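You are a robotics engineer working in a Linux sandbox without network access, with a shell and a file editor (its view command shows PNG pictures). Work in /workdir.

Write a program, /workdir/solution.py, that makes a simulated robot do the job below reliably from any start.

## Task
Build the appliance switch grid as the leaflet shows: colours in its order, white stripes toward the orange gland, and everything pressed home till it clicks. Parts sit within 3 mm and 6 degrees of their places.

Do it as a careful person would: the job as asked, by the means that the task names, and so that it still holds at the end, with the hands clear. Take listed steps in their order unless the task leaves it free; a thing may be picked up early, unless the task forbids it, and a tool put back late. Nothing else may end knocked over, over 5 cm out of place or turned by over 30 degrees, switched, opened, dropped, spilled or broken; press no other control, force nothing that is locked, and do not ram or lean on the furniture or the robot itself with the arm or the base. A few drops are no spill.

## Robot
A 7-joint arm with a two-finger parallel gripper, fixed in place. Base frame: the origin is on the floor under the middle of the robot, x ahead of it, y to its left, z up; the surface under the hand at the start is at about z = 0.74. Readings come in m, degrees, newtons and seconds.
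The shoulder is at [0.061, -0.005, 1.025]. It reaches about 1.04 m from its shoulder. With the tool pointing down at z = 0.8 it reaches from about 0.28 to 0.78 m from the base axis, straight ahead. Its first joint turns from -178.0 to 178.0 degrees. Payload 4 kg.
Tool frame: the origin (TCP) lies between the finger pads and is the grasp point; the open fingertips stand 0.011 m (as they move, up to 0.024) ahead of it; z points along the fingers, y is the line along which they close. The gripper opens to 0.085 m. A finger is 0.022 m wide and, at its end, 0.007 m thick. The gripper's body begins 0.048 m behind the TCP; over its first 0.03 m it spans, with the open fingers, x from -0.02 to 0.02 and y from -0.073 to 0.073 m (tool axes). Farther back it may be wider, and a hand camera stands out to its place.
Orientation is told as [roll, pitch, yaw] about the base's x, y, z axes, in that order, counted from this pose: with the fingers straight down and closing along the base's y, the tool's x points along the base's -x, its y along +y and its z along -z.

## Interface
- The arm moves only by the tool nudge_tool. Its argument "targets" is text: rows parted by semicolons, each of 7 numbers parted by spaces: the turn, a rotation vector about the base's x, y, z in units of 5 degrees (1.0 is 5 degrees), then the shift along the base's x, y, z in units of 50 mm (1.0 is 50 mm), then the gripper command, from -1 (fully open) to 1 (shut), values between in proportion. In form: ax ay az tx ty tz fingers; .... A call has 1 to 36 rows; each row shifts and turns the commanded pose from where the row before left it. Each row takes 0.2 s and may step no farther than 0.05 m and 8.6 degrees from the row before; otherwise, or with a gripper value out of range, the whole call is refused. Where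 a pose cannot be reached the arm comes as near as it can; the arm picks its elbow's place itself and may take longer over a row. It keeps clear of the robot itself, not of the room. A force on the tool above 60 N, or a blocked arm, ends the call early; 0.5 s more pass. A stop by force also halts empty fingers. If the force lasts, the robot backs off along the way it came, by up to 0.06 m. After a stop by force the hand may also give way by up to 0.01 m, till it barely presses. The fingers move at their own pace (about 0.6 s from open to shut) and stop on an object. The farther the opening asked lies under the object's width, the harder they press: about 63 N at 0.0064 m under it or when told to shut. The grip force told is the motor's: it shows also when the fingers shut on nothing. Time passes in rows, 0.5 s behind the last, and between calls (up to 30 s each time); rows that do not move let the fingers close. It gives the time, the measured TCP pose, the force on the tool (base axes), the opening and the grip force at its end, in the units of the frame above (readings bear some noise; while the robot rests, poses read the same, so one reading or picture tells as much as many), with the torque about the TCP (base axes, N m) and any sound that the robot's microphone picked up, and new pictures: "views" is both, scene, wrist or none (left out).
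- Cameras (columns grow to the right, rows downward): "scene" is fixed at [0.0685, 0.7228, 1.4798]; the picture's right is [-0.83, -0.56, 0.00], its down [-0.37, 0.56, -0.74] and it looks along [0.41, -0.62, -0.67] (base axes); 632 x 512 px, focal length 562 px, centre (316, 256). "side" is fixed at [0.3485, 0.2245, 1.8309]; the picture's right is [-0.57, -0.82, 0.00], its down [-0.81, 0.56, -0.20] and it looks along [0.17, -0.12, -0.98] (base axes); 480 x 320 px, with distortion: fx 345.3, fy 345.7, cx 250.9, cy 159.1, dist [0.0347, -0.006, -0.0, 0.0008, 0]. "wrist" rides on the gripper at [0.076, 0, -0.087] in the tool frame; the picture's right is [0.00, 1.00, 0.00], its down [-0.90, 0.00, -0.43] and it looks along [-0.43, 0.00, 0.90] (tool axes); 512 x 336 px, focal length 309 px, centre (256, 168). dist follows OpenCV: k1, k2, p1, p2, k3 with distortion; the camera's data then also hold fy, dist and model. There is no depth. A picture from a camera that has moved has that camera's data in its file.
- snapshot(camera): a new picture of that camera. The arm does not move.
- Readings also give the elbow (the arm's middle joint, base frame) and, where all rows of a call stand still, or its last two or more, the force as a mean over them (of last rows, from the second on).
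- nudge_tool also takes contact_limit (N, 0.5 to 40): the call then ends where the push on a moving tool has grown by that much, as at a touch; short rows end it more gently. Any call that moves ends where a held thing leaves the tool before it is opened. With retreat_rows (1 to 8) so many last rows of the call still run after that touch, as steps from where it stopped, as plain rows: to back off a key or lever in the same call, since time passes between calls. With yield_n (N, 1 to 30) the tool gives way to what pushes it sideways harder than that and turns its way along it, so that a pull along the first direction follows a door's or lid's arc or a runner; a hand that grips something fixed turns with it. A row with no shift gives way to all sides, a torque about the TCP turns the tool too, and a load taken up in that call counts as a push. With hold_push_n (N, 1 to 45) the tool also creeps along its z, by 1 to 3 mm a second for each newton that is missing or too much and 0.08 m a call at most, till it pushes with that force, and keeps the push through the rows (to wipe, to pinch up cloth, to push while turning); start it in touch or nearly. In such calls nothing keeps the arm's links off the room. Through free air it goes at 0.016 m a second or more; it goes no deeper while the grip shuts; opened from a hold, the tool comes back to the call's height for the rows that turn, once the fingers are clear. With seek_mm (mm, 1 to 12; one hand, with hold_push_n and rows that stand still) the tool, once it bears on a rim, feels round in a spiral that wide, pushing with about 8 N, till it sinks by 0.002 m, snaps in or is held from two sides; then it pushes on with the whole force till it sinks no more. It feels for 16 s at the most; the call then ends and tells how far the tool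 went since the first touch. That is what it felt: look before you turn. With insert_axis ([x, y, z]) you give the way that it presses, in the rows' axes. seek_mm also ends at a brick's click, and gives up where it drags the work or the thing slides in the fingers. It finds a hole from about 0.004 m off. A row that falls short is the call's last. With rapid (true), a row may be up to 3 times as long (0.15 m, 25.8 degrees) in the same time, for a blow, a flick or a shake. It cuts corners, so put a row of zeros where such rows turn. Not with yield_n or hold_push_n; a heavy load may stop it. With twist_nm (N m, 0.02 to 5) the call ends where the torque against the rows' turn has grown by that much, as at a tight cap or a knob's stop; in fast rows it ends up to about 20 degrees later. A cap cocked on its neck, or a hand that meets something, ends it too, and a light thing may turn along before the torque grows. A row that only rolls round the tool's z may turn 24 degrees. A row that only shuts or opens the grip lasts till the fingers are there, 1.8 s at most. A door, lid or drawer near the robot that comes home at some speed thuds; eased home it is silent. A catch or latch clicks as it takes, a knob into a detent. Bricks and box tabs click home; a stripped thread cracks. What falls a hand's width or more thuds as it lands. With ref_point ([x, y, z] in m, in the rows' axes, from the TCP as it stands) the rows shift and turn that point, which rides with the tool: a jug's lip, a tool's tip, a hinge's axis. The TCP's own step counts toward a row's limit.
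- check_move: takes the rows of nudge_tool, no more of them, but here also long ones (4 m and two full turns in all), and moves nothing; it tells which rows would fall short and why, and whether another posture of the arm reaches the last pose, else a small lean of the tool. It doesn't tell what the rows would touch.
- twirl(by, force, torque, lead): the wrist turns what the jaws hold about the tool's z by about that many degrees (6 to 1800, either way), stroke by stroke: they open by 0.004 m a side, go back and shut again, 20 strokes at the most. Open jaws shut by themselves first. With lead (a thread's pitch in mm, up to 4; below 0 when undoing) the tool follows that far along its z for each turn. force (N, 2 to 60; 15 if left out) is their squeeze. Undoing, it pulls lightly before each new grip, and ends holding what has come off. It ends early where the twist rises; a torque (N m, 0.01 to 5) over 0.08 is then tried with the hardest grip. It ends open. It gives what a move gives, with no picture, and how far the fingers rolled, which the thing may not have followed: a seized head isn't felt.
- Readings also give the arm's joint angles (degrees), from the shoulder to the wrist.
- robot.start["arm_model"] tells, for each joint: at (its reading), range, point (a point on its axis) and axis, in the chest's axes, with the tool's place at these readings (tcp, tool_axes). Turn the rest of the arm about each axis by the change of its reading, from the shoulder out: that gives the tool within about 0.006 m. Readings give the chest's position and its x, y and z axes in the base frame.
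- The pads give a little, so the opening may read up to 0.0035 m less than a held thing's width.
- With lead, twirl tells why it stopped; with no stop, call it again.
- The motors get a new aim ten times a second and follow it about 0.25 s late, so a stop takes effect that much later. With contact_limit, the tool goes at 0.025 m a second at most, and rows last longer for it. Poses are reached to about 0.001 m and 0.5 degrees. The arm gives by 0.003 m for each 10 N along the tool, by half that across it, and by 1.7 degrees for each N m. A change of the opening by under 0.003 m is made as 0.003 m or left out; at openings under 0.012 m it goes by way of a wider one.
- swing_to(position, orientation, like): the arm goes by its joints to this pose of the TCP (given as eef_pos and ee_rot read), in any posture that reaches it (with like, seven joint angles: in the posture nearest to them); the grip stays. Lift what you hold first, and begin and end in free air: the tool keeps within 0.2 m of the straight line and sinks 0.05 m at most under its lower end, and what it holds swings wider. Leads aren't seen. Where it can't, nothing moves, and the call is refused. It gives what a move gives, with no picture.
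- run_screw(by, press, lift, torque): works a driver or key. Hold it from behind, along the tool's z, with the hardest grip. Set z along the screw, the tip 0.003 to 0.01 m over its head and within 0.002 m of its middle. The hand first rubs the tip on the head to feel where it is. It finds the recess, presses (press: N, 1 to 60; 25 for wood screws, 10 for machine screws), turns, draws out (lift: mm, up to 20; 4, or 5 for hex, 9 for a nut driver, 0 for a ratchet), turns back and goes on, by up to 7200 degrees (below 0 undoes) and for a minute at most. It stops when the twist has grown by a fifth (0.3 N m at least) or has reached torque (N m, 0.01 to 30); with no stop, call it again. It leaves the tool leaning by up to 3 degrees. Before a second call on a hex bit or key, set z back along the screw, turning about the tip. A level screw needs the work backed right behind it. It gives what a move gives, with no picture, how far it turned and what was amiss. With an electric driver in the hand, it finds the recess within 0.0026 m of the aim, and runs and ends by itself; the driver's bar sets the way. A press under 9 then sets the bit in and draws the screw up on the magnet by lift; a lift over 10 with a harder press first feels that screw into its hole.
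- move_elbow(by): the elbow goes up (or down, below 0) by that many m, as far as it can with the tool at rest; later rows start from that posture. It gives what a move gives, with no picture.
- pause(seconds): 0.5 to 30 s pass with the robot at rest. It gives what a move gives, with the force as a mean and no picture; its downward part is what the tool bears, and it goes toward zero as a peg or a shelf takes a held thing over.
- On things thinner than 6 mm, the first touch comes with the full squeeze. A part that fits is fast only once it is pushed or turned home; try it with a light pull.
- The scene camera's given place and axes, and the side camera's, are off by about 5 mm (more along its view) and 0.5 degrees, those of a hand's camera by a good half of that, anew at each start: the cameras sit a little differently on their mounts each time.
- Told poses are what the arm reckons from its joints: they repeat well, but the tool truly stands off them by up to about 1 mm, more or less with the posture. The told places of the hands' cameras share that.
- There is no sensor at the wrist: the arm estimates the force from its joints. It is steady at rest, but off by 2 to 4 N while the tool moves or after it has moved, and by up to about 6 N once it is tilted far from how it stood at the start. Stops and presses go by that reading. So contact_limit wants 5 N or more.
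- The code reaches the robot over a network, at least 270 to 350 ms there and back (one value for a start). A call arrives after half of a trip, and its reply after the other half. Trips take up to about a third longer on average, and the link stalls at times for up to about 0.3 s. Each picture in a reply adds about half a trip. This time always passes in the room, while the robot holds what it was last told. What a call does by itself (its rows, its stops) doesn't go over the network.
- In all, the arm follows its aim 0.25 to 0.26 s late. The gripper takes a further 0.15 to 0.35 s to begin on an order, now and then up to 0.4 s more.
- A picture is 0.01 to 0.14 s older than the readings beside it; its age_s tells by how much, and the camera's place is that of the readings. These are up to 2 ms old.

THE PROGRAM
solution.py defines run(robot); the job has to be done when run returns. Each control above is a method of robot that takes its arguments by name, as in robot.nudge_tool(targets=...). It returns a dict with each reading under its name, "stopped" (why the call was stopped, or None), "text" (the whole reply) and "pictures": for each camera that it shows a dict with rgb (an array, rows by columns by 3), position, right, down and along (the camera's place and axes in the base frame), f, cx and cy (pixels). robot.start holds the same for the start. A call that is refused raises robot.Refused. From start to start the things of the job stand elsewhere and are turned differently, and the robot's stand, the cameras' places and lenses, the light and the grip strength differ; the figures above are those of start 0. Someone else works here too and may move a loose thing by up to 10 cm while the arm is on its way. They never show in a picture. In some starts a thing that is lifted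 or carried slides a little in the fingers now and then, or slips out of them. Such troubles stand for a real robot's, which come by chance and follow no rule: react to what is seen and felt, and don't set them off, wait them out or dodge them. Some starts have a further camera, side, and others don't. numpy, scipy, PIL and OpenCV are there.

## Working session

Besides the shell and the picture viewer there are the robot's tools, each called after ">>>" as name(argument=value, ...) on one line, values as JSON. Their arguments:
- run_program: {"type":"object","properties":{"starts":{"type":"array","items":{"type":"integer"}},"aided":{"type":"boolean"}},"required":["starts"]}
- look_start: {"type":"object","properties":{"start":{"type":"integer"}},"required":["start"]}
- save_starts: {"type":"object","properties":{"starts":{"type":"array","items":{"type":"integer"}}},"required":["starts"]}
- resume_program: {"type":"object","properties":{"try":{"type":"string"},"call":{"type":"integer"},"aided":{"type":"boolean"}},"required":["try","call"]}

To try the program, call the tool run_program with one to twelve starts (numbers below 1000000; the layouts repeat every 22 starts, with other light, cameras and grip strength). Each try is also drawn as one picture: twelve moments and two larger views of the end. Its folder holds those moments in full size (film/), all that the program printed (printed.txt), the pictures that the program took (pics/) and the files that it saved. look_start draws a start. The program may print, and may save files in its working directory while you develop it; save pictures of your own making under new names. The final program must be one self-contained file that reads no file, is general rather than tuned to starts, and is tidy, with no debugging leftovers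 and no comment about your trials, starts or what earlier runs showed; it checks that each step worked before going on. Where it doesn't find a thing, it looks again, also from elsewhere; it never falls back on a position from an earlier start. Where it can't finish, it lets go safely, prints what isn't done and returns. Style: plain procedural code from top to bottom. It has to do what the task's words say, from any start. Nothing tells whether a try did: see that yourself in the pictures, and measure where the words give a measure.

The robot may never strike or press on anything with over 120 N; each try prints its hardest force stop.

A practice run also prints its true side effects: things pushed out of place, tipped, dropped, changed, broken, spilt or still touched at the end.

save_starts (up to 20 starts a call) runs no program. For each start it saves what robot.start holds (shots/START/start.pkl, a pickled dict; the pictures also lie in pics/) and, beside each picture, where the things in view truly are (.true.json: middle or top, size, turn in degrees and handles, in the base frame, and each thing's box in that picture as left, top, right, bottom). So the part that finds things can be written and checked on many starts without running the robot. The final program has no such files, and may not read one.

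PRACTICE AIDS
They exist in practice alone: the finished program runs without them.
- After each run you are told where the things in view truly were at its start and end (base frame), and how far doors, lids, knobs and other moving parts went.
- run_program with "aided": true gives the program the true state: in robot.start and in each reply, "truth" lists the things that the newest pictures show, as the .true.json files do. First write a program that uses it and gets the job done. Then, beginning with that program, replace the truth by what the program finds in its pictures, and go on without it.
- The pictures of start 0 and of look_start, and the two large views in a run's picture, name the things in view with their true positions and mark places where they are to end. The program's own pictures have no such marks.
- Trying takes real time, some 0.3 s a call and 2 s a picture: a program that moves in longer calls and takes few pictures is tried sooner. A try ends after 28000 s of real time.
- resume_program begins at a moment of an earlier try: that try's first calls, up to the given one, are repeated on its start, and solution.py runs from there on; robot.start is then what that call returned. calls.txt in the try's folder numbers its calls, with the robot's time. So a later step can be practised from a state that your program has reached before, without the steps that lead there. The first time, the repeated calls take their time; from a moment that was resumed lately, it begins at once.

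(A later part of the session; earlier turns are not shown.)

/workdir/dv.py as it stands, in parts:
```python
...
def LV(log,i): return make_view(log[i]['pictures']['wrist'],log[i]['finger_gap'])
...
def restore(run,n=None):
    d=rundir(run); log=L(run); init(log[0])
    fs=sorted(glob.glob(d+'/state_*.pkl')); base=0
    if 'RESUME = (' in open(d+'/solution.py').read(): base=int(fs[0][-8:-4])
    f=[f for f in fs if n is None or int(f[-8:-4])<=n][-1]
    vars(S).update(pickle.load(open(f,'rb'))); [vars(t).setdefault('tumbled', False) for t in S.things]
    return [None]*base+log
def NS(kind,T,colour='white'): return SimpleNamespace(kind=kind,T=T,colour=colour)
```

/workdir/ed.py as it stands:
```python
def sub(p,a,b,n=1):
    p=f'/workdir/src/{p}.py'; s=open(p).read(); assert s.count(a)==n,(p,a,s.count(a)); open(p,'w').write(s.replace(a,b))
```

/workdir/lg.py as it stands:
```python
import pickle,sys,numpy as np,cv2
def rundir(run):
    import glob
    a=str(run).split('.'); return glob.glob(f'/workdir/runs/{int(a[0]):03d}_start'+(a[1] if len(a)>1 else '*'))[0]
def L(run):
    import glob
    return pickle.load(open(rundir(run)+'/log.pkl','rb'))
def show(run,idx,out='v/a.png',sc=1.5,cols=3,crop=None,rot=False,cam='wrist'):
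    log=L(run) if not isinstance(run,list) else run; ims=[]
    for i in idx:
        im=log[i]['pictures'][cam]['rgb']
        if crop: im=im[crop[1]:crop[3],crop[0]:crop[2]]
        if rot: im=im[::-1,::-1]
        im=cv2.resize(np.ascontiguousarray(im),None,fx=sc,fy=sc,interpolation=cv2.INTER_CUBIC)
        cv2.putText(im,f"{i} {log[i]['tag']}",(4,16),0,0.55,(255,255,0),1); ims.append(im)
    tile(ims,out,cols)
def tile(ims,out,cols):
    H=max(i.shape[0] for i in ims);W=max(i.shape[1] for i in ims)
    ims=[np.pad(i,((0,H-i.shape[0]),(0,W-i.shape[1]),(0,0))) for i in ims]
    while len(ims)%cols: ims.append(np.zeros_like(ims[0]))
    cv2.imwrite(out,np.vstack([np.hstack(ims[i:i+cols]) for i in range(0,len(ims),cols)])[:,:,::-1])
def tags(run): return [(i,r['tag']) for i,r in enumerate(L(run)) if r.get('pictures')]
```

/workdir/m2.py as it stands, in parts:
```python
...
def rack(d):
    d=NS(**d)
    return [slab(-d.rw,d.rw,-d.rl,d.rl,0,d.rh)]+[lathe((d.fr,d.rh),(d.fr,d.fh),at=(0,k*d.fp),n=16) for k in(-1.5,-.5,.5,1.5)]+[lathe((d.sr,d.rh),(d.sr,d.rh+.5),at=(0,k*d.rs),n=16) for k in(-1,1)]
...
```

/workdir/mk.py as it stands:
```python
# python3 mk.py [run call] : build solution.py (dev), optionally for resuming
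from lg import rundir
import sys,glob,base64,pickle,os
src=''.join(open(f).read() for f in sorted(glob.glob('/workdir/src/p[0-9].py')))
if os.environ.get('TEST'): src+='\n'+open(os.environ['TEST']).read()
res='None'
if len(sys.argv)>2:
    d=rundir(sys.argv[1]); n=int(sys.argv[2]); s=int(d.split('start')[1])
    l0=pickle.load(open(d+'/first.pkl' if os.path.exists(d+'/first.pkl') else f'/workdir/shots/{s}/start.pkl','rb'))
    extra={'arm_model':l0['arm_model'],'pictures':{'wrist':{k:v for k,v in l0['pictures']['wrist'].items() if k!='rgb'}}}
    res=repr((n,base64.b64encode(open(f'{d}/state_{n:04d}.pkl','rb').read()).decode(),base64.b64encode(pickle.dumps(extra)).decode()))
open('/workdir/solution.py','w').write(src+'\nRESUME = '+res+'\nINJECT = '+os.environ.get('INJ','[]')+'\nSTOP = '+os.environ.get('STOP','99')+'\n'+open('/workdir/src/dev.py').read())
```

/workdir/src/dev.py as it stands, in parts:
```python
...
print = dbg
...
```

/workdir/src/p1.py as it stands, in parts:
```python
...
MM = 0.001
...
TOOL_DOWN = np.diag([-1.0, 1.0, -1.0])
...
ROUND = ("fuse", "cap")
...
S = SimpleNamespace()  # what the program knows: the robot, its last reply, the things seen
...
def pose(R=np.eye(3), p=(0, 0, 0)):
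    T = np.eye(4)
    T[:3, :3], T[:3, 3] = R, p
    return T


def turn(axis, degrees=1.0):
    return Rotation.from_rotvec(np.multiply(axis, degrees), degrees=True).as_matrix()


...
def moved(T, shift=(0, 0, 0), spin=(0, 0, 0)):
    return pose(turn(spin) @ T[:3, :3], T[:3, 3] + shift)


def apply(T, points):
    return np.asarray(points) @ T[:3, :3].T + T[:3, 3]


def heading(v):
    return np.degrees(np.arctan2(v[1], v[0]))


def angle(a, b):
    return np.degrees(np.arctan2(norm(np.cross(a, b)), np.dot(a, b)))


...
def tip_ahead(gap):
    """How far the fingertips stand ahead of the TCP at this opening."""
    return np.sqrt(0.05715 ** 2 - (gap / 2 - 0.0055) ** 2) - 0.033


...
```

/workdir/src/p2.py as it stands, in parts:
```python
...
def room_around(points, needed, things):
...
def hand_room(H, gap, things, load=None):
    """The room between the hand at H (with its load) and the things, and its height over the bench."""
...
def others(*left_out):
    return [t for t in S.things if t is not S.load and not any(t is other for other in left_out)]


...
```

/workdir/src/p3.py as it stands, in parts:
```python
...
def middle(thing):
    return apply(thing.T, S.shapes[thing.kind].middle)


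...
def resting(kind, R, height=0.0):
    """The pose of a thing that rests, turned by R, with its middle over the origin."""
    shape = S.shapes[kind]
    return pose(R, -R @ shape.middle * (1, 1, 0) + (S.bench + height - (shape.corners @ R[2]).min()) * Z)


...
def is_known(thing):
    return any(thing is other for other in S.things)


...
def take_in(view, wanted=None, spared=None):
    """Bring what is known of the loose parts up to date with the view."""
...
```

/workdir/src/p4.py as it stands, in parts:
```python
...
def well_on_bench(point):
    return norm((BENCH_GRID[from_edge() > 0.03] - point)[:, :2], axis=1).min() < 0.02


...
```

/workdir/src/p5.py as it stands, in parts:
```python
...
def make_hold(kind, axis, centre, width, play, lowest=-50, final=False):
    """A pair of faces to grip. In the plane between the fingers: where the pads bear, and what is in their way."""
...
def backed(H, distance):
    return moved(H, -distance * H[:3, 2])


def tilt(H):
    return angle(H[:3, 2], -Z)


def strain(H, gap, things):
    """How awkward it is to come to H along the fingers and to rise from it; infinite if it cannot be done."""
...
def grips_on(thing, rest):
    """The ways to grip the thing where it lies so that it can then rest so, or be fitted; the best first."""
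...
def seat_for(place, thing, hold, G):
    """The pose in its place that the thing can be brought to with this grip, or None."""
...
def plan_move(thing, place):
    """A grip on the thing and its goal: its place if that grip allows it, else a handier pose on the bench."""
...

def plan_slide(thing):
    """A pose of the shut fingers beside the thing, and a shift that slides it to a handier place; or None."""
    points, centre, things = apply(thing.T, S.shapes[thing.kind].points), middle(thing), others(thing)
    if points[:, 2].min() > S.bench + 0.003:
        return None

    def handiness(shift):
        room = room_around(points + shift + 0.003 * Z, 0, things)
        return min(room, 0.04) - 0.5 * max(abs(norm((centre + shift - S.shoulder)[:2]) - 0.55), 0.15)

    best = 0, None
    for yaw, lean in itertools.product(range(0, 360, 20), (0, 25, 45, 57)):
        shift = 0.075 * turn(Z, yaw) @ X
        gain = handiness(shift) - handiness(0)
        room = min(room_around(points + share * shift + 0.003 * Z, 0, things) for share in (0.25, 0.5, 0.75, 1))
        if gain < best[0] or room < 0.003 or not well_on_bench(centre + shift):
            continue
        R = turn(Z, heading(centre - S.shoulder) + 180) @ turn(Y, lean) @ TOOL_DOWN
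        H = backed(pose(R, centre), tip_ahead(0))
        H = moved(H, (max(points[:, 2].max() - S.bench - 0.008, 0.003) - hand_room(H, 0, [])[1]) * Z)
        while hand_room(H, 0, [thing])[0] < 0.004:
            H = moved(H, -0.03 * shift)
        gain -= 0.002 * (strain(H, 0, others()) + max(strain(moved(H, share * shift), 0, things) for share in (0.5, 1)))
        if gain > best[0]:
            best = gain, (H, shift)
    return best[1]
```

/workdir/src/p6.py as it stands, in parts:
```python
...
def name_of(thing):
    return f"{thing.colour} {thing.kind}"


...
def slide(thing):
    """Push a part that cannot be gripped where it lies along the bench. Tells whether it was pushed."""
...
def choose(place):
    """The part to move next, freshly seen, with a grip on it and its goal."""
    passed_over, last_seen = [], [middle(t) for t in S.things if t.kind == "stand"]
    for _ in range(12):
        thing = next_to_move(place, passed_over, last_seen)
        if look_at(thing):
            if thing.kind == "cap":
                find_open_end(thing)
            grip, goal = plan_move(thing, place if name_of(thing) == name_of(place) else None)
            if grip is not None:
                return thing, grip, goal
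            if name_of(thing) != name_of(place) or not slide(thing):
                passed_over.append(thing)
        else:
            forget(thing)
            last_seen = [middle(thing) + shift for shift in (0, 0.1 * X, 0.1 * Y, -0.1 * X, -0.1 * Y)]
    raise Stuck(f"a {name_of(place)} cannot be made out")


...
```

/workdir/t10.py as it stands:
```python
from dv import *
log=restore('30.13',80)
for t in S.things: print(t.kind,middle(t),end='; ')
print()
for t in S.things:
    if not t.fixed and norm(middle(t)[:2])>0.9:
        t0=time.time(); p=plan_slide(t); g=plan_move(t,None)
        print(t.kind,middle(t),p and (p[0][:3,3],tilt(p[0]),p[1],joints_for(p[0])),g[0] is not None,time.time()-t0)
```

View /workdir/v/a.png

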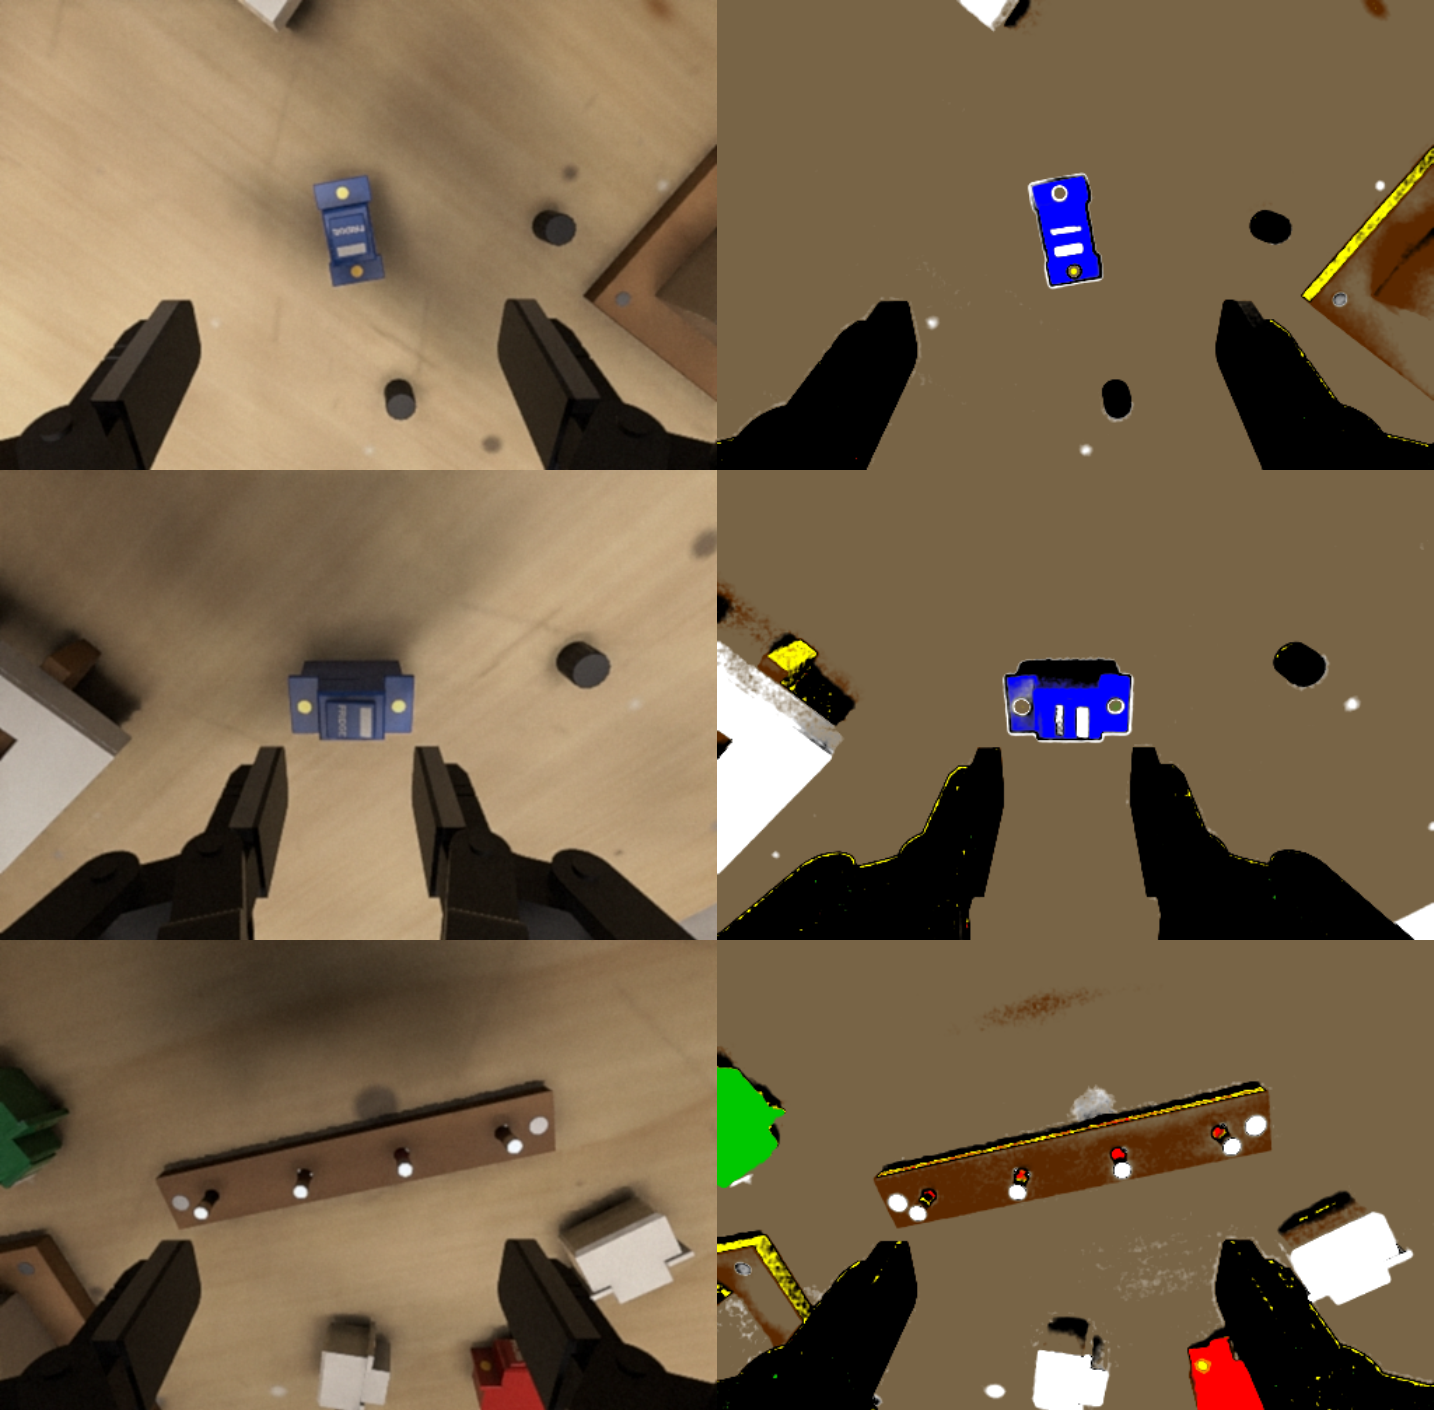

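```bash
cd /workdir; cat runs/02[5-9]*/out.txt runs/03*/out.txt | grep "last look" | awk '{s=$4+$5; if (s<1.33) print $4"/"$5}' | sort -t/ -k1,1n | uniq -c | awk '{printf "%s(%s) ",$2,$1}'; echo; ./sm.sh 31.17 790 880; awk '$1>=826 && $1<=842' runs/031_start17/moves.txt | sed -e 's/ q \[[^]]*\]//' | cut -c1-180
```

```text
0.01/0.0(1) 0.02/0.0(1) 0.03/0.0(1) 0.09/0.01(1) 0.11/0.0(1) 0.11/0.13(1) 0.12/0.17(1) 0.15/0.0(1) 0.53/0.76(1) 0.72/0.51(1) 0.85/0.46(1) 0.85/0.47(2) 0.86/0.46(2) 
 |touch 0.2 |click@24 ok
[798] #20 t1704 >plate .6 .47 .77 t0 m1.41 g61 5 1.15 .4  .4  .74 0 5 |last look 0.55 0.99
[812] The white plate slipped out of the fingers. |tumbled plate [0.53 0.47 0.77] 1.56 0.74 [-0. -0.23 0.97] |tumbled plate [0.53 0.47 0.77] 1.56 0.74 [0. -0.23 0.97] >plate .53 .47 .77 t13 m1.56 g61 13 .29 final |last look 0.58 0.96 |tumbled plate [0.53 0.48 0.77] 1.58 0.74 [-0. -0.23 0.97] |tumbled plate [0.53 0.48 0.77] 1.57 0.74 [0. 0.23 0.97] >plate .53 .48 .77 t13 m1.58 g61 13 .28 final |last look 0.6 0.96 |load 0.6 [-0.3 0.0 0.8] [0.0 0.2 -0.0] |release at 10.0 [0.42 -0.11] ok |fingertips at -0.87 |click@41
[876] The switch grid is built.
[877] real time 1750 in calls 1610 pictures 207
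826 raise_elbow<view_from<views_around<study<look_at<c {'by': 0.2} 1761.4 [0.4794, 0.5079, 0.9583] [0.1, 35.7, 145.4] F [2.0, -1.0, -2.3] g 0.0848 0.1 ['out of reach, approached as
827 take_view<view_from<views_around<study<look_at<cho  1761.4 [0.4794, 0.5079, 0.9583] [0.1, 35.7, 145.4] F [2.0, -1.0, -2.3] g 0.0848 0.1 ['taken']
828 send<travel<pick_up  1772.7 [0.5455, 0.4732, 0.8391] [0.0, 13.7, 179.4] F [0.6, 1.3, -1.8] g 0.072 0.1 
829 take_view<pick_up  1772.7 [0.5455, 0.4732, 0.8391] [0.0, 13.7, 179.4] F [0.6, 1.3, -1.8] g 0.072 0.1 ['taken']
830 send<pick_up  1774.5 [0.5495, 0.473, 0.8243] [-0.2, 13.0, 179.8] F [0.9, -0.4, -1.2] g 0.072 0.1 
831 send<pick_up {'contact_limit': 8} 1777.0 [0.5568, 0.4729, 0.7958] [-0.3, 13.1, 179.8] F [2.1, -0.6, -2.3] g 0.072 0.1 
832 send<set_opening<pick_up  1779.1 [0.5561, 0.4725, 0.7957] [-0.5, 13.0, 179.8] F [1.1, 0.01, 0.59] g 0.0 27.0 
833 send<set_opening<let_go<pick_up  1780.8 [0.5561, 0.4724, 0.7956] [-0.5, 13.0, 179.8] F [1.37, 1.13, -2.2] g 0.0717 0.3 
834 send<let_go<pick_up  1782.1 [0.5463, 0.4725, 0.839] [-0.5, 13.0, 179.8] F [-0.8, 2.4, -2.9] g 0.0717 0.0 
835 send<travel<view_from<view_of<look_at<choose  1785.0 [0.533, 0.4736, 0.9541] [-0.1, 15.1, -134.8] F [0.3, 1.3, -2.6] g 0.0717 0.1 
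836 send<set_opening<view_from<view_of<look_at<choose  1786.5 [0.533, 0.4736, 0.9539] [-0.2, 15.1, -134.9] F [0.25, 1.16, -2.56] g 0.0851 0.0 
837 take_view<view_from<view_of<look_at<choose  1786.5 [0.533, 0.4736, 0.9539] [-0.2, 15.1, -134.9] F [0.2, 1.2, -2.5] g 0.0851 0.0 ['taken']
838 send<travel<view_from<views_over<search<next_to_mo  1789.5 [0.5241, 0.4632, 0.9434] [-0.4, 15.7, -135.0] F [1.7, 1.6, -1.0] g 0.0851 0.1 
839 take_view<view_from<views_over<search<next_to_move  1789.5 [0.5241, 0.4632, 0.9434] [-0.4, 15.7, -135.0] F [1.7, 1.6, -1.0] g 0.0851 0.1 ['taken']
840 send<travel<view_from<view_of<look_at<choose  1792.0 [0.5292, 0.4808, 0.9589] [0.1, 15.5, -134.3] F [-0.3, 2.4, -2.7] g 0.0851 0.1 
841 take_view<view_from<view_of<look_at<choose  1792.0 [0.5292, 0.4808, 0.9589] [0.1, 15.5, -134.3] F [-0.3, 2.4, -2.7] g 0.0851 0.1 ['taken']
842 send<travel<view_from<view_of<look_at<choose  1795.5 [0.528, 0.4818, 0.9599] [-0.3, 15.4, -93.9] F [2.6, 0.2, -0.1] g 0.0851 0.0 
```

```bash
cd /workdir; grep -h "white plate \[" runs/02[56]*/out.txt runs/03*/out.txt | cut -c1-110 | sed 's/  */ /g'; python3 - <<'E'
from dv import *
log=restore('31.17',800); 
i=[i for i in range(798,806) if log[i].get('pictures')]; print(i)
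pl=[t for t in S.things if t.kind=='plate'][0]
for k in i: v=LV(log,k); take_in(v,wanted=pl); print(pl.T[:3,3],heading(pl.T[:3,0]),pl.merit,is_known(pl))
gs=grips_on(pl,None); print([(g.hold.centre[1],round(g.cost,2),seat_for(S.places[0],pl,g.hold,g.G) is not None) for g in gs])
print([(t.kind,middle(t)) for t in S.things if norm(middle(t)-middle(pl))<0.25])
E
```

```text
[621] white plate [0.55 0.42 0.77] tilt 0 merit 1.82 grip 61 0 0.08 final
[657] white plate [0.55 0.52 0.77] tilt 0 merit 1.82 grip 61 5 1.16 (array([0.34, 0.44, 0.74]), 0, 5)
[672] white plate [0.34 0.44 0.75] tilt 0 merit 1.84 grip 61 0 0.11 final
[720] white plate [0.55 0.37 0.77] tilt 0 merit 1.82 grip 61 0 0.07 final
[605] white plate [0.6 0.57 0.77] tilt 0 merit 1.74 grip 61 20 1.91 (array([0.36, 0.42, 0.74]), 0, 20)
[620] white plate [0.36 0.42 0.75] tilt 0 merit 1.79 grip 61 0 0.1 final
[698] white plate [0.55 0.37 0.77] tilt 0 merit 1.83 grip 61 0 0.07 final
[711] white plate [0.6 0.37 0.77] tilt 0 merit 1.57 grip 61 0 1.12 (array([ 0.52, -0.26, 0.74]), 0, 0)
[644] white plate [0.61 0.57 0.77] tilt 0 merit 1.75 grip 61 25 1.79 (array([0.4 , 0.46, 0.74]), 0, 25)
[659] white plate [0.4 0.46 0.75] tilt 0 merit 1.8 grip 61 0 0.1 final
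[672] white plate [0.44 0.41 0.75] tilt 0 merit 1.78 grip 61 0 0.09 final
[688] white plate [0.61 0.37 0.77] tilt 0 merit 1.7 grip 61 0 0.07 final
[753] white plate [0.6 0.67 0.77] tilt 0 merit 1.87 grip 61 50 5.52 (array([0.36, 0.46, 0.74]), 0, 50)
[772] white plate [0.36 0.46 0.75] tilt 0 merit 1.84 grip 61 0 0.11 final
[705] white plate [0.55 0.37 0.77] tilt 0 merit 1.75 grip 61 0 0.07 final
[726] white plate [0.61 0.37 0.77] tilt 0 merit 1.81 grip 61 0 0.07 final
[1017] white plate [0.6 0.37 0.77] tilt 0 merit 1.56 grip 61 0 1.12 (array([0.4 , 0.4 , 0.74]), 0, 0)
[1056] white plate [0.63 0.37 0.77] tilt 0 merit 1.69 grip 61 0 1.18 final
[858] white plate [0.55 0.57 0.77] tilt 0 merit 1.68 grip 61 15 1.37 (array([0.34, 0.46, 0.74]), 0, 15)
[917] white plate [0.34 0.46 0.75] tilt 0 merit 1.76 grip 61 0 0.11 final
[749] white plate [0.61 0.42 0.77] tilt 0 merit 1.74 grip 61 0 1.82 final
[773] white plate [0.62 0.35 0.76] tilt 9 merit 1.7 grip 61 9 0.13 final
[799] white plate [0.61 0.37 0.77] tilt 0 merit 1.54 grip 61 0 0.07 final
[803] white plate [0.6 0.47 0.77] tilt 0 merit 1.41 grip 61 5 1.15 (array([0.4 , 0.4 , 0.74]), 0, 5)
[827] white plate [0.53 0.47 0.77] tilt 13 merit 1.56 grip 61 13 0.29 final
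[852] white plate [0.53 0.48 0.77] tilt 13 merit 1.58 grip 61 13 0.28 final
[690] white plate [0.61 0.47 0.77] tilt 0 merit 1.82 grip 61 5 1.15 (array([0.4 , 0.4 , 0.74]), 0, 5)
[705] white plate [0.4 0.4 0.75] tilt 0 merit 1.83 grip 61 0 0.09 final
[798, 801, 803, 805]
[0.6046 0.4728 0.7639] 89.95928041144123 1.4060059978003383 True
[0.6046 0.4727 0.7639] 89.92934024921885 1.3910210394159352 True
[0.6048 0.4727 0.7639] 89.96839971926558 1.4079436578740756 True
[0.6046 0.4731 0.7639] 90.01508893838425 1.465772315195799 True
[(np.float64(0.03), np.float64(0.52), False), (np.float64(0.03), np.float64(0.71), False)]
[('stand', array([0.6047, 0.4726, 0.7513])), ('plate', array([0.6046, 0.4731, 0.7719]))]
```

```bash
cd /workdir; python3 - <<'E'
from ed import sub
sub('p6','there = support > 0.3 and filled > (0.3 if thing.kind == "fuse" else 0.5)','there = min(support, filled) > 0.25 and support + filled > 0.9')
sub('p5','''    holds["holder"].append(''','''    holds["fuse"].append(make_hold("fuse", Z, (0, 0, 12.65), 25.3, 10))
    holds["cap"].append(make_hold("cap", Z, (0, 0, 7.7), 15.4, 10))
    holds["holder"].append(''')
sub('p5','''    support = [t for t in things if thing.tumbled and room_around(points, 0, [t]) < 0.004]
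''','''    close = 0.011 if kind in ROUND and not thing.fixed else 0.004 if thing.tumbled else -np.inf
    support = [t for t in things if room_around(points, 0, [t]) < close]
''')
E
cat > t11.py <<'E'
from dv import *
log=restore('31.15',600); base=[t for t in S.things if not(t.kind=='fuse' and t.colour=='red')]
print(S.rack.T[:3,3],S.box.T[:3,3])
for kind,rad,half in (('fuse',3.1,12.65),('cap',8.3,7.7)):
  for name,edge,y in (('rack',S.rack.T[0,3]-.014,-.144),('box',S.box.T[0,3]-.095,0.05),('boxfar',S.box.T[0,3]+.095,0.05)):
    row=[]
    for gap in (0.3,3,7):
      for yaw in (0,30,90,None):
        R=np.eye(3) if yaw is None else turn(Z,yaw)@turn(X,90)
        ext=rad if yaw is None else rad*np.cos(np.radians(yaw))+half*np.sin(np.radians(yaw))
        x=edge+(ext+gap)*MM*(1 if name=='boxfar' else -1)
        t=NS(kind,pose(p=(x,y,0))@resting(kind,R),'red'); t.tumbled=True; t.fixed=False; S.things=base+[t]
        g,T=plan_move(t,None)
        row.append(f"{gap}/{yaw}:"+(('slide' if plan_slide(t) else 'NONE') if g is None else f"{g.hold.width*1000:.0f},{tilt(g.H):.0f}>{angle(T[:3,2],Z):.0f}"))
    print(kind,name,' '.join(row),flush=True)
E
time python3 t11.py
```

```text
[ 0.6709 -0.2044  0.7392] [0.5709 0.0508 0.7392]
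fuse rack 0.3/0:25,5>90 0.3/30:NONE 0.3/90:6,30>0 0.3/None:6,10>0 3/0:25,5>90 3/30:NONE 3/90:6,25>0 3/None:6,5>0 7/0:25,5>90 7/30:6,45>0 7/90:6,30>0 7/None:6,5>0
fuse box 0.3/0:25,5>90 0.3/30:NONE 0.3/90:6,0>90 0.3/None:6,0>0 3/0:25,5>90 3/30:NONE 3/90:6,0>90 3/None:6,0>0 7/0:25,5>90 7/30:6,40>0 7/90:6,0>90 7/None:6,0>0
fuse boxfar 0.3/0:25,5>90 0.3/30:NONE 0.3/90:6,0>90 0.3/None:6,0>0 3/0:25,5>90 3/30:NONE 3/90:6,0>90 3/None:6,5>0 7/0:25,5>90 7/30:6,5>90 7/90:6,0>90 7/None:6,5>0
cap rack 0.3/0:15,0>90 0.3/30:15,0>90 0.3/90:17,0>90 0.3/None:17,0>0 3/0:15,0>90 3/30:15,0>90 3/90:17,0>90 3/None:17,0>0 7/0:15,15>90 7/30:15,0>90 7/90:17,0>90 7/None:17,0>0
cap box 0.3/0:15,0>90 0.3/30:15,5>90 0.3/90:17,0>90 0.3/None:17,0>0 3/0:15,0>90 3/30:15,5>90 3/90:17,0>90 3/None:17,0>0 7/0:15,0>90 7/30:15,5>90 7/90:17,0>90 7/None:17,0>0
cap boxfar 0.3/0:15,0>90 0.3/30:NONE 0.3/90:17,0>90 0.3/None:17,10>0 3/0:15,5>90 3/30:15,5>90 3/90:17,5>90 3/None:17,10>0 7/0:15,5>90 7/30:15,5>90 7/90:17,5>90 7/None:17,0>0
real	5m53.016s
user	7m22.891s
sys	0m0.584s
```

```bash
cd /workdir; python3 - <<'E'
from ed import sub
sub('p5','''    holds["fuse"].append(make_hold("fuse", Z, (0, 0, 12.65), 25.3, 10))
''','''    holds["fuse"] += [make_hold("fuse", Z, (0, 0, 12.65), 25.3, 10), make_hold("fuse", Y, (0, 0, 23), 6.4, 6, 17)]
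''')
E
sed -i -e "s/for gap in (0.3,3,7)/for gap in (0.3,)/" -e "s/for yaw in (0,30,90,None)/for yaw in (10,20,30,45,60)/" -e "s/,('boxfar',S.box.T\[0,3\]+.095,0.05))/)/" -e "s/,('cap',8.3,7.7))/,)/" t11.py; time python3 t11.py
```

```text
[ 0.6709 -0.2044  0.7392] [0.5709 0.0508 0.7392]
fuse rack 0.3/10:NONE 0.3/20:NONE 0.3/30:NONE 0.3/45:6,45>0 0.3/60:6,20>0
fuse box 0.3/10:NONE 0.3/20:NONE 0.3/30:NONE 0.3/45:6,5>90 0.3/60:6,35>0
real	0m21.659s
user	0m36.957s
sys	0m0.437s
```

```bash
cd /workdir; python3 - <<'E'
from ed import sub
s=open('src/p5.py').read(); i=s.index('def plan_slide')
s=s[:i]+'''def plan_slide(thing):
    """A pose of the shut fingers beside the thing, and a shift that slides it to a handier place; or None."""
    points, centre, things = apply(thing.T, S.shapes[thing.kind].points), middle(thing), others(thing)
    if points[:, 2].min() > S.bench + 0.003:
        return None
    height, outward = max(points[:, 2].max() - S.bench - 0.008, 0.003), heading(centre - S.shoulder)
    best = -0.015, None
    for yaw in heading(S.box.T[:3, 0]) + np.arange(0, 360, 15):
        way = turn(Z, yaw) @ X
        shift = 0.075 * way
        rooms = [min(room_around(points + k / 4 * shift + 0.003 * Z, 0, things), 0.04) for k in range(5)]
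        if min(rooms) < min(rooms[0] - 0.001, 0.003) or not well_on_bench(centre + shift):
            continue
        before, after = (max(abs(norm((p - S.shoulder)[:2]) - 0.55), 0.15) for p in (centre, centre + shift))
        gain = rooms[-1] - rooms[0] + 0.5 * (before - after)
        stances = [(outward + 180, lean) for lean in (0, 25, 45, 57)] + [(yaw, 0), (yaw + 180, 0)]
        for (facing, lean), aside in itertools.product(stances, (0, 0.005, -0.005)):
            if gain - abs(aside) < best[0]:
                continue
            H = backed(pose(turn(Z, facing) @ turn(Y, lean) @ TOOL_DOWN, centre + aside * np.cross(Z, way)), tip_ahead(0))
            H = moved(H, (height - hand_room(H, 0, [])[1]) * Z)
            while hand_room(H, 0, [thing])[0] < 0.004:
                H = moved(H, -0.002 * way)
            effort = strain(H, 0, others()) + max(strain(moved(H, k / 2 * shift), 0, things) for k in (1, 2))
            if gain - abs(aside) - 0.001 * effort > best[0]:
                best = gain - abs(aside) - 0.001 * effort, (H, shift)
    return best[1]
'''
open('src/p5.py','w').write(s)
sub('p6','''    passed_over, last_seen = [], [middle(t) for t in S.things if t.kind == "stand"]
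    for _ in range(12):''','''    passed_over, slides, last_seen = [], 0, [middle(t) for t in S.things if t.kind == "stand"]
    for _ in range(16):''')
sub('p6','''            if name_of(thing) != name_of(place) or not slide(thing):
                passed_over.append(thing)
''','''            if slides < 3 and name_of(thing) == name_of(place) and slide(thing):
                slides += 1
            else:
                passed_over.append(thing)
''')
E
time python3 t11.py; python3 t10.py | tail -3
```

```text
[ 0.6709 -0.2044  0.7392] [0.5709 0.0508 0.7392]
fuse rack 0.3/10:NONE 0.3/20:NONE 0.3/30:slide 0.3/45:6,45>0 0.3/60:6,20>0
fuse box 0.3/10:NONE 0.3/20:NONE 0.3/30:slide 0.3/45:6,5>90 0.3/60:6,35>0
frame [0.8476 0.4724 0.7442] (array([0.8119, 0.5429, 0.7656]), np.float64(45.00000000000001), array([ 0.0195, -0.0724,  0.    ]), (array([ 37.3356,  80.485 ,   0.    ,  29.9801,  10.6767,  25.0951, -14.2096]), np.float64(15.980061382247776))) False 0.7261958122253418
cap [0.776  0.4943 0.7469] None True 3.2099215984344482
holder [ 0.8955 -0.252   0.7514] None True 0.7423708438873291
real	0m28.613s
user	0m43.729s
sys	0m0.388s
```

```bash
cd /workdir; python3 - <<'E'
from ed import sub
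sub('p5','[(yaw, 0), (yaw + 180, 0)]','[(yaw + 90, 0), (yaw - 90, 0)]')
sub('p5','(0, 0.005, -0.005)','(0, 0.009, -0.009)')
sub('p5','best = -0.015, None','best = -0.02, None')
E
time python3 t11.py; ls runs/031_start15/state_* | tail -3; grep -n "" runs/031_start15/calls.txt | sed -n '585,592p' | cut -c1-120
```

```text
[ 0.6709 -0.2044  0.7392] [0.5709 0.0508 0.7392]
fuse rack 0.3/10:slide 0.3/20:slide 0.3/30:slide 0.3/45:6,45>0 0.3/60:6,20>0
fuse box 0.3/10:slide 0.3/20:slide 0.3/30:slide 0.3/45:6,5>90 0.3/60:6,35>0
runs/031_start15/state_0498.pkl
runs/031_start15/state_0561.pkl
runs/031_start15/state_0578.pkl
585:585 1273.2 s nudge_tool
586:586 1274.7 s nudge_tool
587:587 1275.9 s nudge_tool
588:588 1278.2 s nudge_tool
589:589 1280.2 s nudge_tool
590:590 1281.6 s nudge_tool
591:591 1282.9 s nudge_tool
592:592 1285.2 s nudge_tool
real	0m28.677s
user	0m43.877s
sys	0m0.314s
```

```bash
cd /workdir; INJ="[(1,'travel',0.45)]" STOP=1 python3 mk.py 31.15 578; python3 -m py_compile solution.py
```

```text
(no output)
```

>>> resume_program(try="031_start15", call=578)

```text
start 15: the program ran to its end; ended at 1346 s after 41 calls; force stops 0; side effects: none; picture: runs/032_start15/film.png
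truly, at the start (base frame, m): brown fuse middle [0.67, -0.182, 0.753], turned -90.0 degrees; brown fuse middle [0.67, -0.272, 0.753], turned -90.0 degrees; black fuse middle [0.67, -0.137, 0.753], turned -90.0 degrees; red fuse middle [0.67, -0.227, 0.753], turned -90.0 degrees; grid frame middle [0.387, 0.121, 0.745], turned 76.0 degrees; grid frame middle [0.602, 0.247, 0.745], turned -76.0 degrees; washer switch middle [0.45, -0.101, 0.752], turned 78.0 degrees; fridge switch middle [0.409, -0.025, 0.752], turned -56.0 degrees; hood switch middle [0.419, -0.297, 0.752], turned -74.0 degrees; hob switch middle [0.381, -0.113, 0.752], turned -9.0 degrees; fuse holder middle [0.589, -0.315, 0.752], turned 156.0 degrees; fuse holder middle [0.688, 0.043, 0.752], turned -28.0 degrees; fuse holder middle [0.675, -0.366, 0.752], turned -47.0 degrees; fuse holder middle [0.52, -0.153, 0.752], turned 163.0 degrees; fuse cap middle [0.691, 0.23, 0.748], turned -8.0 degrees; fuse cap middle [0.685, 0.301, 0.748], turned -48.0 degrees
truly, at the end (base frame, m): brown fuse middle [0.54, 0.092, 0.809], turned 15.0 degrees; brown fuse middle [0.539, 0.065, 0.809], turned 160.0 degrees; black fuse middle [0.539, 0.037, 0.809], turned 47.0 degrees; red fuse middle [0.54, 0.009, 0.809], turned -125.0 degrees; grid frame middle [0.6, 0.05, 0.791], turned 90.0 degrees; grid frame middle [0.54, 0.05, 0.791], turned -90.0 degrees; washer switch middle [0.599, 0.092, 0.793], turned -90.0 degrees; fridge switch middle [0.599, 0.064, 0.793], turned -90.0 degrees; hood switch middle [0.599, 0.036, 0.793], turned -90.0 degrees; hob switch middle [0.599, 0.008, 0.793], turned -90.0 degrees; fuse holder middle [0.539, 0.064, 0.791], turned -90.0 degrees; fuse holder middle [0.539,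 0.036, 0.791], turned -90.0 degrees; fuse holder middle [0.54, 0.008, 0.791], turned -90.0 degrees; fuse holder middle [0.539, 0.092, 0.791], turned 90.0 degrees; fuse cap middle [0.691, 0.23, 0.748], turned -8.0 degrees; fuse cap middle [0.685, 0.301, 0.748], turned -48.0 degrees
```

```bash
cd /workdir; ./sm.sh 32
```

```text
[578] #20 t1257 >red fuse .67 -0.23 .75 t0 m0 g6 0 .44 final
[590] The red fuse slipped out of the fingers. |in rack 0.5 |in rack 0.47 |tumbled fuse [0.64 -0.15 0.75] 1.55 0.8 [0.02 0. 1. ] |tumbled fuse [0.64 -0.15 0.75] 1.55 0.8 [0.02 0. 1. ] >red fuse .64 -0.15 .75 t0 m1.55 g6 10 .11 final |touch -0.4 ok
[618] The switch grid is built.
[619] real time 86 in calls 69 pictures 12
```

```bash
cd /workdir; cat runs/02[5-9]*/out.txt runs/03*/out.txt | grep "in rack" | awk '{printf "%.1f\n",$4}' | sort -n | uniq -c | awk '{printf "%s(%s) ",$2,$1}'; INJ="[dict(fuse=0.5,cap=0.15,frame=0.15,plate=0.3,switch=0.08,holder=0.08)]" python3 mk.py; python3 -m py_compile solution.py
```

```text
0.2(2) 0.3(5) 0.4(9) 0.5(5) 0.6(1) 0.7(17) 0.8(103) 0.9(45) 
```

>>> run_program(starts=[40,19,37,23,101,202])

```text
start 40: the program ran to its end; ended at 1837 s after 809 calls; force stops 0; side effects: none; picture: runs/033_start40/film.png
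truly, at the start (base frame, m): brown fuse middle [0.72, -0.132, 0.753], turned -90.0 degrees; brown fuse middle [0.72, -0.222, 0.753], turned -90.0 degrees; red fuse middle [0.72, -0.177, 0.753], turned -90.0 degrees; grid frame middle [0.459, 0.325, 0.745], turned 27.0 degrees; grid frame middle [0.616, 0.3, 0.745], turned 94.0 degrees; washer switch middle [0.77, -0.011, 0.752], turned 17.0 degrees; fridge switch middle [0.443, 0.164, 0.752], turned 10.0 degrees; hood switch middle [0.442, 0.049, 0.752], turned -106.0 degrees; hob switch middle [0.573, -0.217, 0.752], turned 166.0 degrees; fuse holder middle [0.598, -0.127, 0.752], turned 70.0 degrees; fuse holder middle [0.456, -0.035, 0.752], turned -140.0 degrees; fuse holder middle [0.355, -0.248, 0.752], turned -94.0 degrees; fuse holder middle [0.645, -0.273, 0.752], turned 20.0 degrees; fuse cap middle [0.543, 0.236, 0.748], turned -18.0 degrees; fuse cap middle [0.727, 0.411, 0.748], turned 63.0 degrees; fuse cap middle [0.419, 0.24, 0.748], turned 90.0 degrees
truly, at the end (base frame, m): brown fuse middle [0.59, 0.142, 0.809], turned 15.0 degrees; brown fuse middle [0.579, -0.082, 0.753], turned -151.0 degrees; grid frame middle [0.65, 0.1, 0.791], turned -90.0 degrees; grid frame middle [0.59, 0.1, 0.791], turned 90.0 degrees; washer switch middle [0.649, 0.142, 0.793], turned -90.0 degrees; fridge switch middle [0.649, 0.114, 0.793], turned -90.0 degrees; hood switch middle [0.649, 0.086, 0.793], turned -90.0 degrees; hob switch middle [0.649, 0.058, 0.793], turned -90.0 degrees; fuse holder middle [0.59, 0.114, 0.791], turned -90.0 degrees; fuse holder middle [0.59, 0.142, 0.791], turned -90.0 degrees; fuse holder middle [0.589, 0.058, 0.791], turned -90.0 degrees; fuse holder middle [0.589, 0.086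, 0.791], turned -90.0 degrees; fuse cap middle [0.543, 0.236, 0.748], turned -18.0 degrees; fuse cap middle [0.54, 0.319, 0.748], turned 36.0 degrees; fuse cap middle [0.419, 0.24, 0.748], turned 90.0 degrees; fuse cap middle [0.62, 0.279, 0.748], turned 140.0 degrees

start 19: the program ran to its end; ended at 1777 s after 817 calls; force stops 0; side effects: none; picture: runs/033_start19/film.png
truly, at the start (base frame, m): brown fuse middle [0.67, -0.222, 0.753], turned -90.0 degrees; red fuse middle [0.67, -0.177, 0.753], turned -90.0 degrees; grid frame middle [0.392, 0.394, 0.745], turned 107.0 degrees; grid frame middle [0.669, 0.299, 0.745], turned 83.0 degrees; washer switch middle [0.337, 0.027, 0.752], turned -12.0 degrees; fridge switch middle [0.517, -0.023, 0.752], turned 55.0 degrees; hood switch middle [0.65, -0.383, 0.752], turned -87.0 degrees; hob switch middle [0.572, -0.174, 0.752], turned -6.0 degrees; fuse holder middle [0.54, 0.279, 0.752], turned -131.0 degrees; fuse holder middle [0.512, -0.217, 0.752], turned 4.0 degrees; fuse holder middle [0.357, -0.321, 0.752], turned 128.0 degrees; fuse holder middle [0.726, -0.218, 0.752], turned 166.0 degrees; fuse cap middle [0.7, 0.132, 0.748], turned 144.0 degrees; fuse cap middle [0.42, 0.096, 0.748], turned 87.0 degrees; fuse cap middle [0.719, 0.443, 0.748], turned 96.0 degrees; fuse cap middle [0.426, 0.19, 0.748], turned 63.0 degrees
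truly, at the end (base frame, m): grid frame middle [0.6, 0.1, 0.791], turned 90.0 degrees; grid frame middle [0.54, 0.1, 0.791], turned 90.0 degrees; washer switch middle [0.599, 0.142, 0.793], turned -89.0 degrees; fridge switch middle [0.599, 0.114, 0.793], turned -90.0 degrees; hood switch middle [0.599, 0.086, 0.793], turned -90.0 degrees; hob switch middle [0.599, 0.058, 0.793], turned -90.0 degrees; fuse holder middle [0.54, 0.086, 0.791], turned -89.0 degrees; fuse holder middle [0.539, 0.114, 0.791], turned 90.0 degrees; fuse holder middle [0.539, 0.142, 0.791], turned -90.0 degrees; fuse holder middle [0.54, 0.058, 0.791], turned -90.0 degrees; fuse cap middle [0.54, 0.086, 0.817], turned -136.0 degrees; fuse cap middle [0.539, 0.142, 0.817], turned 158.0 degrees; fuse cap middle [0.54, 0.058, 0.817], turned 116.0 degrees; fuse cap middle [0.539, 0.114, 0.817], turned 124.0 degrees; cover plate middle [0.57, 0.1, 0.8], turned -90.0 degrees; leaflet middle [0.892, 0.073, 0.873], turned -81.0 degrees

start 37: the program ran to its end; ended at 1842 s after 837 calls; force stops 0; side effects: none; picture: runs/033_start37/film.png
truly, at the start (base frame, m): brown fuse middle [0.67, -0.183, 0.753], turned -90.0 degrees; brown fuse middle [0.67, -0.273, 0.753], turned -90.0 degrees; black fuse middle [0.67, -0.138, 0.753], turned -90.0 degrees; red fuse middle [0.67, -0.228, 0.753], turned -90.0 degrees; grid frame middle [0.387, 0.121, 0.745], turned 76.0 degrees; grid frame middle [0.602, 0.247, 0.745], turned -76.0 degrees; washer switch middle [0.45, -0.101, 0.752], turned 78.0 degrees; fridge switch middle [0.409, -0.026, 0.752], turned -56.0 degrees; hood switch middle [0.419, -0.297, 0.752], turned -74.0 degrees; hob switch middle [0.381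, -0.113, 0.752], turned -9.0 degrees; fuse holder middle [0.589, -0.316, 0.752], turned 156.0 degrees; fuse holder middle [0.688, 0.043, 0.752], turned -28.0 degrees; fuse holder middle [0.675, -0.367, 0.752], turned -47.0 degrees; fuse holder middle [0.52, -0.153, 0.752], turned 163.0 degrees; fuse cap middle [0.691, 0.23, 0.748], turned -8.0 degrees; fuse cap middle [0.685, 0.301, 0.748], turned -48.0 degrees
truly, at the end (base frame, m): grid frame middle [0.6, 0.05, 0.791], turned 90.0 degrees; grid frame middle [0.54, 0.05, 0.791], turned -90.0 degrees; washer switch middle [0.599, 0.092, 0.793], turned -90.0 degrees; fridge switch middle [0.599, 0.064, 0.793], turned -90.0 degrees; hood switch middle [0.599, 0.036, 0.793], turned -90.0 degrees; hob switch middle [0.6, 0.008, 0.793], turned -90.0 degrees; fuse holder middle [0.54, 0.064, 0.791], turned -90.0 degrees; fuse holder middle [0.54, 0.036, 0.791], turned 90.0 degrees; fuse holder middle [0.54, 0.008, 0.791], turned -90.0 degrees; fuse holder middle [0.539, 0.092, 0.791], turned -90.0 degrees; fuse cap middle [0.54, 0.064, 0.817], turned 67.0 degrees; fuse cap middle [0.54, 0.036, 0.817], turned 20.0 degrees; fuse cap middle [0.539, 0.092, 0.817], turned 166.0 degrees; fuse cap middle [0.54, 0.008, 0.817], turned -35.0 degrees; cover plate middle [0.57, 0.05, 0.8], turned -90.0 degrees; leaflet middle [0.883, -0.011, 0.873], turned -99.0 degrees

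start 23: the program ran to its end; ended at 922 s after 406 calls; force stops 0; side effects: none; picture: runs/033_start23/film.png
truly, at the start (base frame, m): brown fuse middle [0.77, -0.083, 0.753], turned -90.0 degrees; brown fuse middle [0.77, -0.173, 0.753], turned -90.0 degrees; red fuse middle [0.77, -0.128, 0.753], turned -90.0 degrees; grid frame middle [0.476, 0.393, 0.745], turned 149.0 degrees; grid frame middle [0.645, 0.317, 0.745], turned -9.0 degrees; washer switch middle [0.556, -0.211, 0.752], turned -175.0 degrees; fridge switch middle [0.408, 0.007, 0.752], turned 99.0 degrees; hood switch middle [0.551, 0.125, 0.752], turned -11.0 degrees; hob switch middle [0.657, -0.308, 0.752], turned 115.0 degrees; fuse holder middle [0.704, 0.008, 0.752], turned -92.0 degrees; fuse holder middle [0.492, 0.03, 0.752], turned -25.0 degrees; fuse holder middle [0.786, 0.042, 0.752], turned 70.0 degrees; fuse holder middle [0.561, -0.06, 0.752], turned -1.0 degrees; fuse cap middle [0.858, 0.473, 0.748], turned -15.0 degrees; fuse cap middle [0.727, 0.389, 0.748], turned -175.0 degrees; fuse cap middle [0.551, 0.264, 0.748], turned 95.0 degrees
truly, at the end (base frame, m): brown fuse middle [0.77, -0.083, 0.753], turned -90.0 degrees; brown fuse middle [0.77, -0.173, 0.753], turned -90.0 degrees; black fuse middle [0.77, -0.038, 0.753], turned -90.0 degrees; red fuse middle [0.77, -0.128, 0.753], turned -90.0 degrees; grid frame middle [0.7, 0.15, 0.791], turned 90.0 degrees; grid frame middle [0.64, 0.15, 0.791], turned -90.0 degrees; washer switch middle [0.699, 0.192, 0.793], turned -90.0 degrees; fridge switch middle [0.699, 0.164, 0.793], turned -90.0 degrees; hood switch middle [0.699, 0.136, 0.793], turned -90.0 degrees; hob switch middle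 [0.7, 0.108, 0.793], turned -90.0 degrees; fuse holder middle [0.704, 0.008, 0.752], turned -92.0 degrees; fuse holder middle [0.521, -0.31, 0.759], turned -137.0 degrees; fuse holder middle [0.786, 0.042, 0.752], turned 70.0 degrees; fuse holder middle [0.561, -0.06, 0.752], turned -1.0 degrees; fuse cap middle [0.858, 0.473, 0.748], turned -15.0 degrees; fuse cap middle [0.727, 0.389, 0.748], turned -175.0 degrees

start 101: the program ran to its end; ended at 266 s after 125 calls; force stops 0; side effects: none; picture: runs/033_start101/film.png
truly, at the start (base frame, m): black fuse middle [0.72, -0.087, 0.753], turned -90.0 degrees; grid frame middle [0.369, 0.212, 0.745], turned -91.0 degrees; grid frame middle [0.85, 0.473, 0.745], turned 77.0 degrees; washer switch middle [0.711, -0.272, 0.752], turned -126.0 degrees; fridge switch middle [0.663, -0.054, 0.752], turned -179.0 degrees; hood switch middle [0.559, -0.132, 0.752], turned 173.0 degrees; hob switch middle [0.583, -0.22, 0.752], turned -121.0 degrees; fuse holder middle [0.467, 0.007, 0.752], turned -153.0 degrees; fuse holder middle [0.748, 0.065, 0.752], turned 164.0 degrees; fuse holder middle [0.896, -0.252, 0.752], turned -7.0 degrees; fuse holder middle [0.463, -0.238, 0.752], turned 92.0 degrees; fuse cap middle [0.779, 0.495, 0.748], turned -162.0 degrees; fuse cap middle [0.751, 0.2, 0.748], turned 10.0 degrees; fuse cap middle [0.645, 0.284, 0.748], turned -19.0 degrees; fuse cap middle [0.438, 0.315, 0.748], turned -25.0 degrees; cover plate middle [0.605, 0.472, 0.773], turned -90.0 degrees
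truly, at the end (base frame, m): grid frame middle [0.65, 0.1, 0.791], turned -90.0 degrees; grid frame middle [0.928, 0.402, 0.745], turned 62.0 degrees; washer switch middle [0.711, -0.272, 0.752], turned -126.0 degrees; hob switch middle [0.583, -0.22, 0.752], turned -121.0 degrees; fuse holder middle [0.467, 0.007, 0.752], turned -153.0 degrees; fuse holder middle [0.748, 0.065, 0.752], turned 164.0 degrees; fuse holder middle [0.896, -0.252, 0.752], turned -7.0 degrees; fuse holder middle [0.463, -0.238, 0.752], turned 92.0 degrees; fuse cap middle [0.779, 0.495, 0.748], turned -162.0 degrees; fuse cap middle [0.751, 0.2, 0.748], turned 10.0 degrees; fuse cap middle [0.645, 0.284, 0.748], turned -19.0 degrees; fuse cap middle [0.438, 0.315, 0.748], turned -25.0 degrees; cover plate middle [0.605, 0.472, 0.773], turned -90.0 degrees; leaflet middle [0.927, 0.032, 0.873], turned -84.0 degrees

start 202: the program ran to its end; ended at 1431 s after 694 calls; force stops 0; side effects: none; picture: runs/033_start202/film.png
truly, at the start (base frame, m): brown fuse middle [0.72, -0.032, 0.753], turned -90.0 degrees; brown fuse middle [0.72, -0.122, 0.753], turned -90.0 degrees; black fuse middle [0.72, 0.013, 0.753], turned -90.0 degrees; grid frame middle [0.402, 0.229, 0.745], turned -114.0 degrees; grid frame middle [0.775, 0.415, 0.745], turned 87.0 degrees; washer switch middle [0.456, 0.097, 0.752], turned 129.0 degrees; fridge switch middle [0.496, -0.205, 0.752], turned -127.0 degrees; hood switch middle [0.422, 0.018, 0.752], turned -65.0 degrees; hob switch middle [0.663, -0.139, 0.752], turned 95.0 degrees; fuse holder middle [0.665, 0.016, 0.752], turned -53.0 degrees; fuse holder middle [0.571, -0.009, 0.752], turned -100.0 degrees; fuse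 holder middle [0.829, -0.172, 0.752], turned 29.0 degrees; fuse holder middle [0.578, -0.08, 0.752], turned 22.0 degrees; fuse cap middle [0.635, 0.449, 0.748], turned 108.0 degrees; fuse cap middle [0.574, 0.085, 0.748], turned -69.0 degrees; fuse cap middle [0.612, 0.388, 0.748], turned -157.0 degrees
truly, at the end (base frame, m): grid frame middle [0.65, 0.2, 0.791], turned -90.0 degrees; grid frame middle [0.59, 0.2, 0.791], turned 90.0 degrees; washer switch middle [0.649, 0.242, 0.793], turned -90.0 degrees; fridge switch middle [0.649, 0.214, 0.793], turned -90.0 degrees; hood switch middle [0.649, 0.186, 0.793], turned -90.0 degrees; hob switch middle [0.649, 0.158, 0.793], turned -90.0 degrees; fuse holder middle [0.589, 0.186, 0.791], turned -90.0 degrees; fuse holder middle [0.59, 0.242, 0.791], turned -90.0 degrees; fuse holder middle [0.589, 0.158, 0.791], turned -90.0 degrees; fuse holder middle [0.59, 0.214, 0.791], turned -90.0 degrees; fuse cap middle [0.589, 0.158, 0.817], turned 162.0 degrees; fuse cap middle [0.59, 0.242, 0.817], turned -71.0 degrees; fuse cap middle [0.589, 0.186, 0.817], turned -98.0 degrees; fuse cap middle [0.59, 0.214, 0.817], turned -3.0 degrees; cover plate middle [0.62, 0.2, 0.8], turned -90.0 degrees; leaflet middle [0.913, 0.1, 0.873], turned -82.0 degrees
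```

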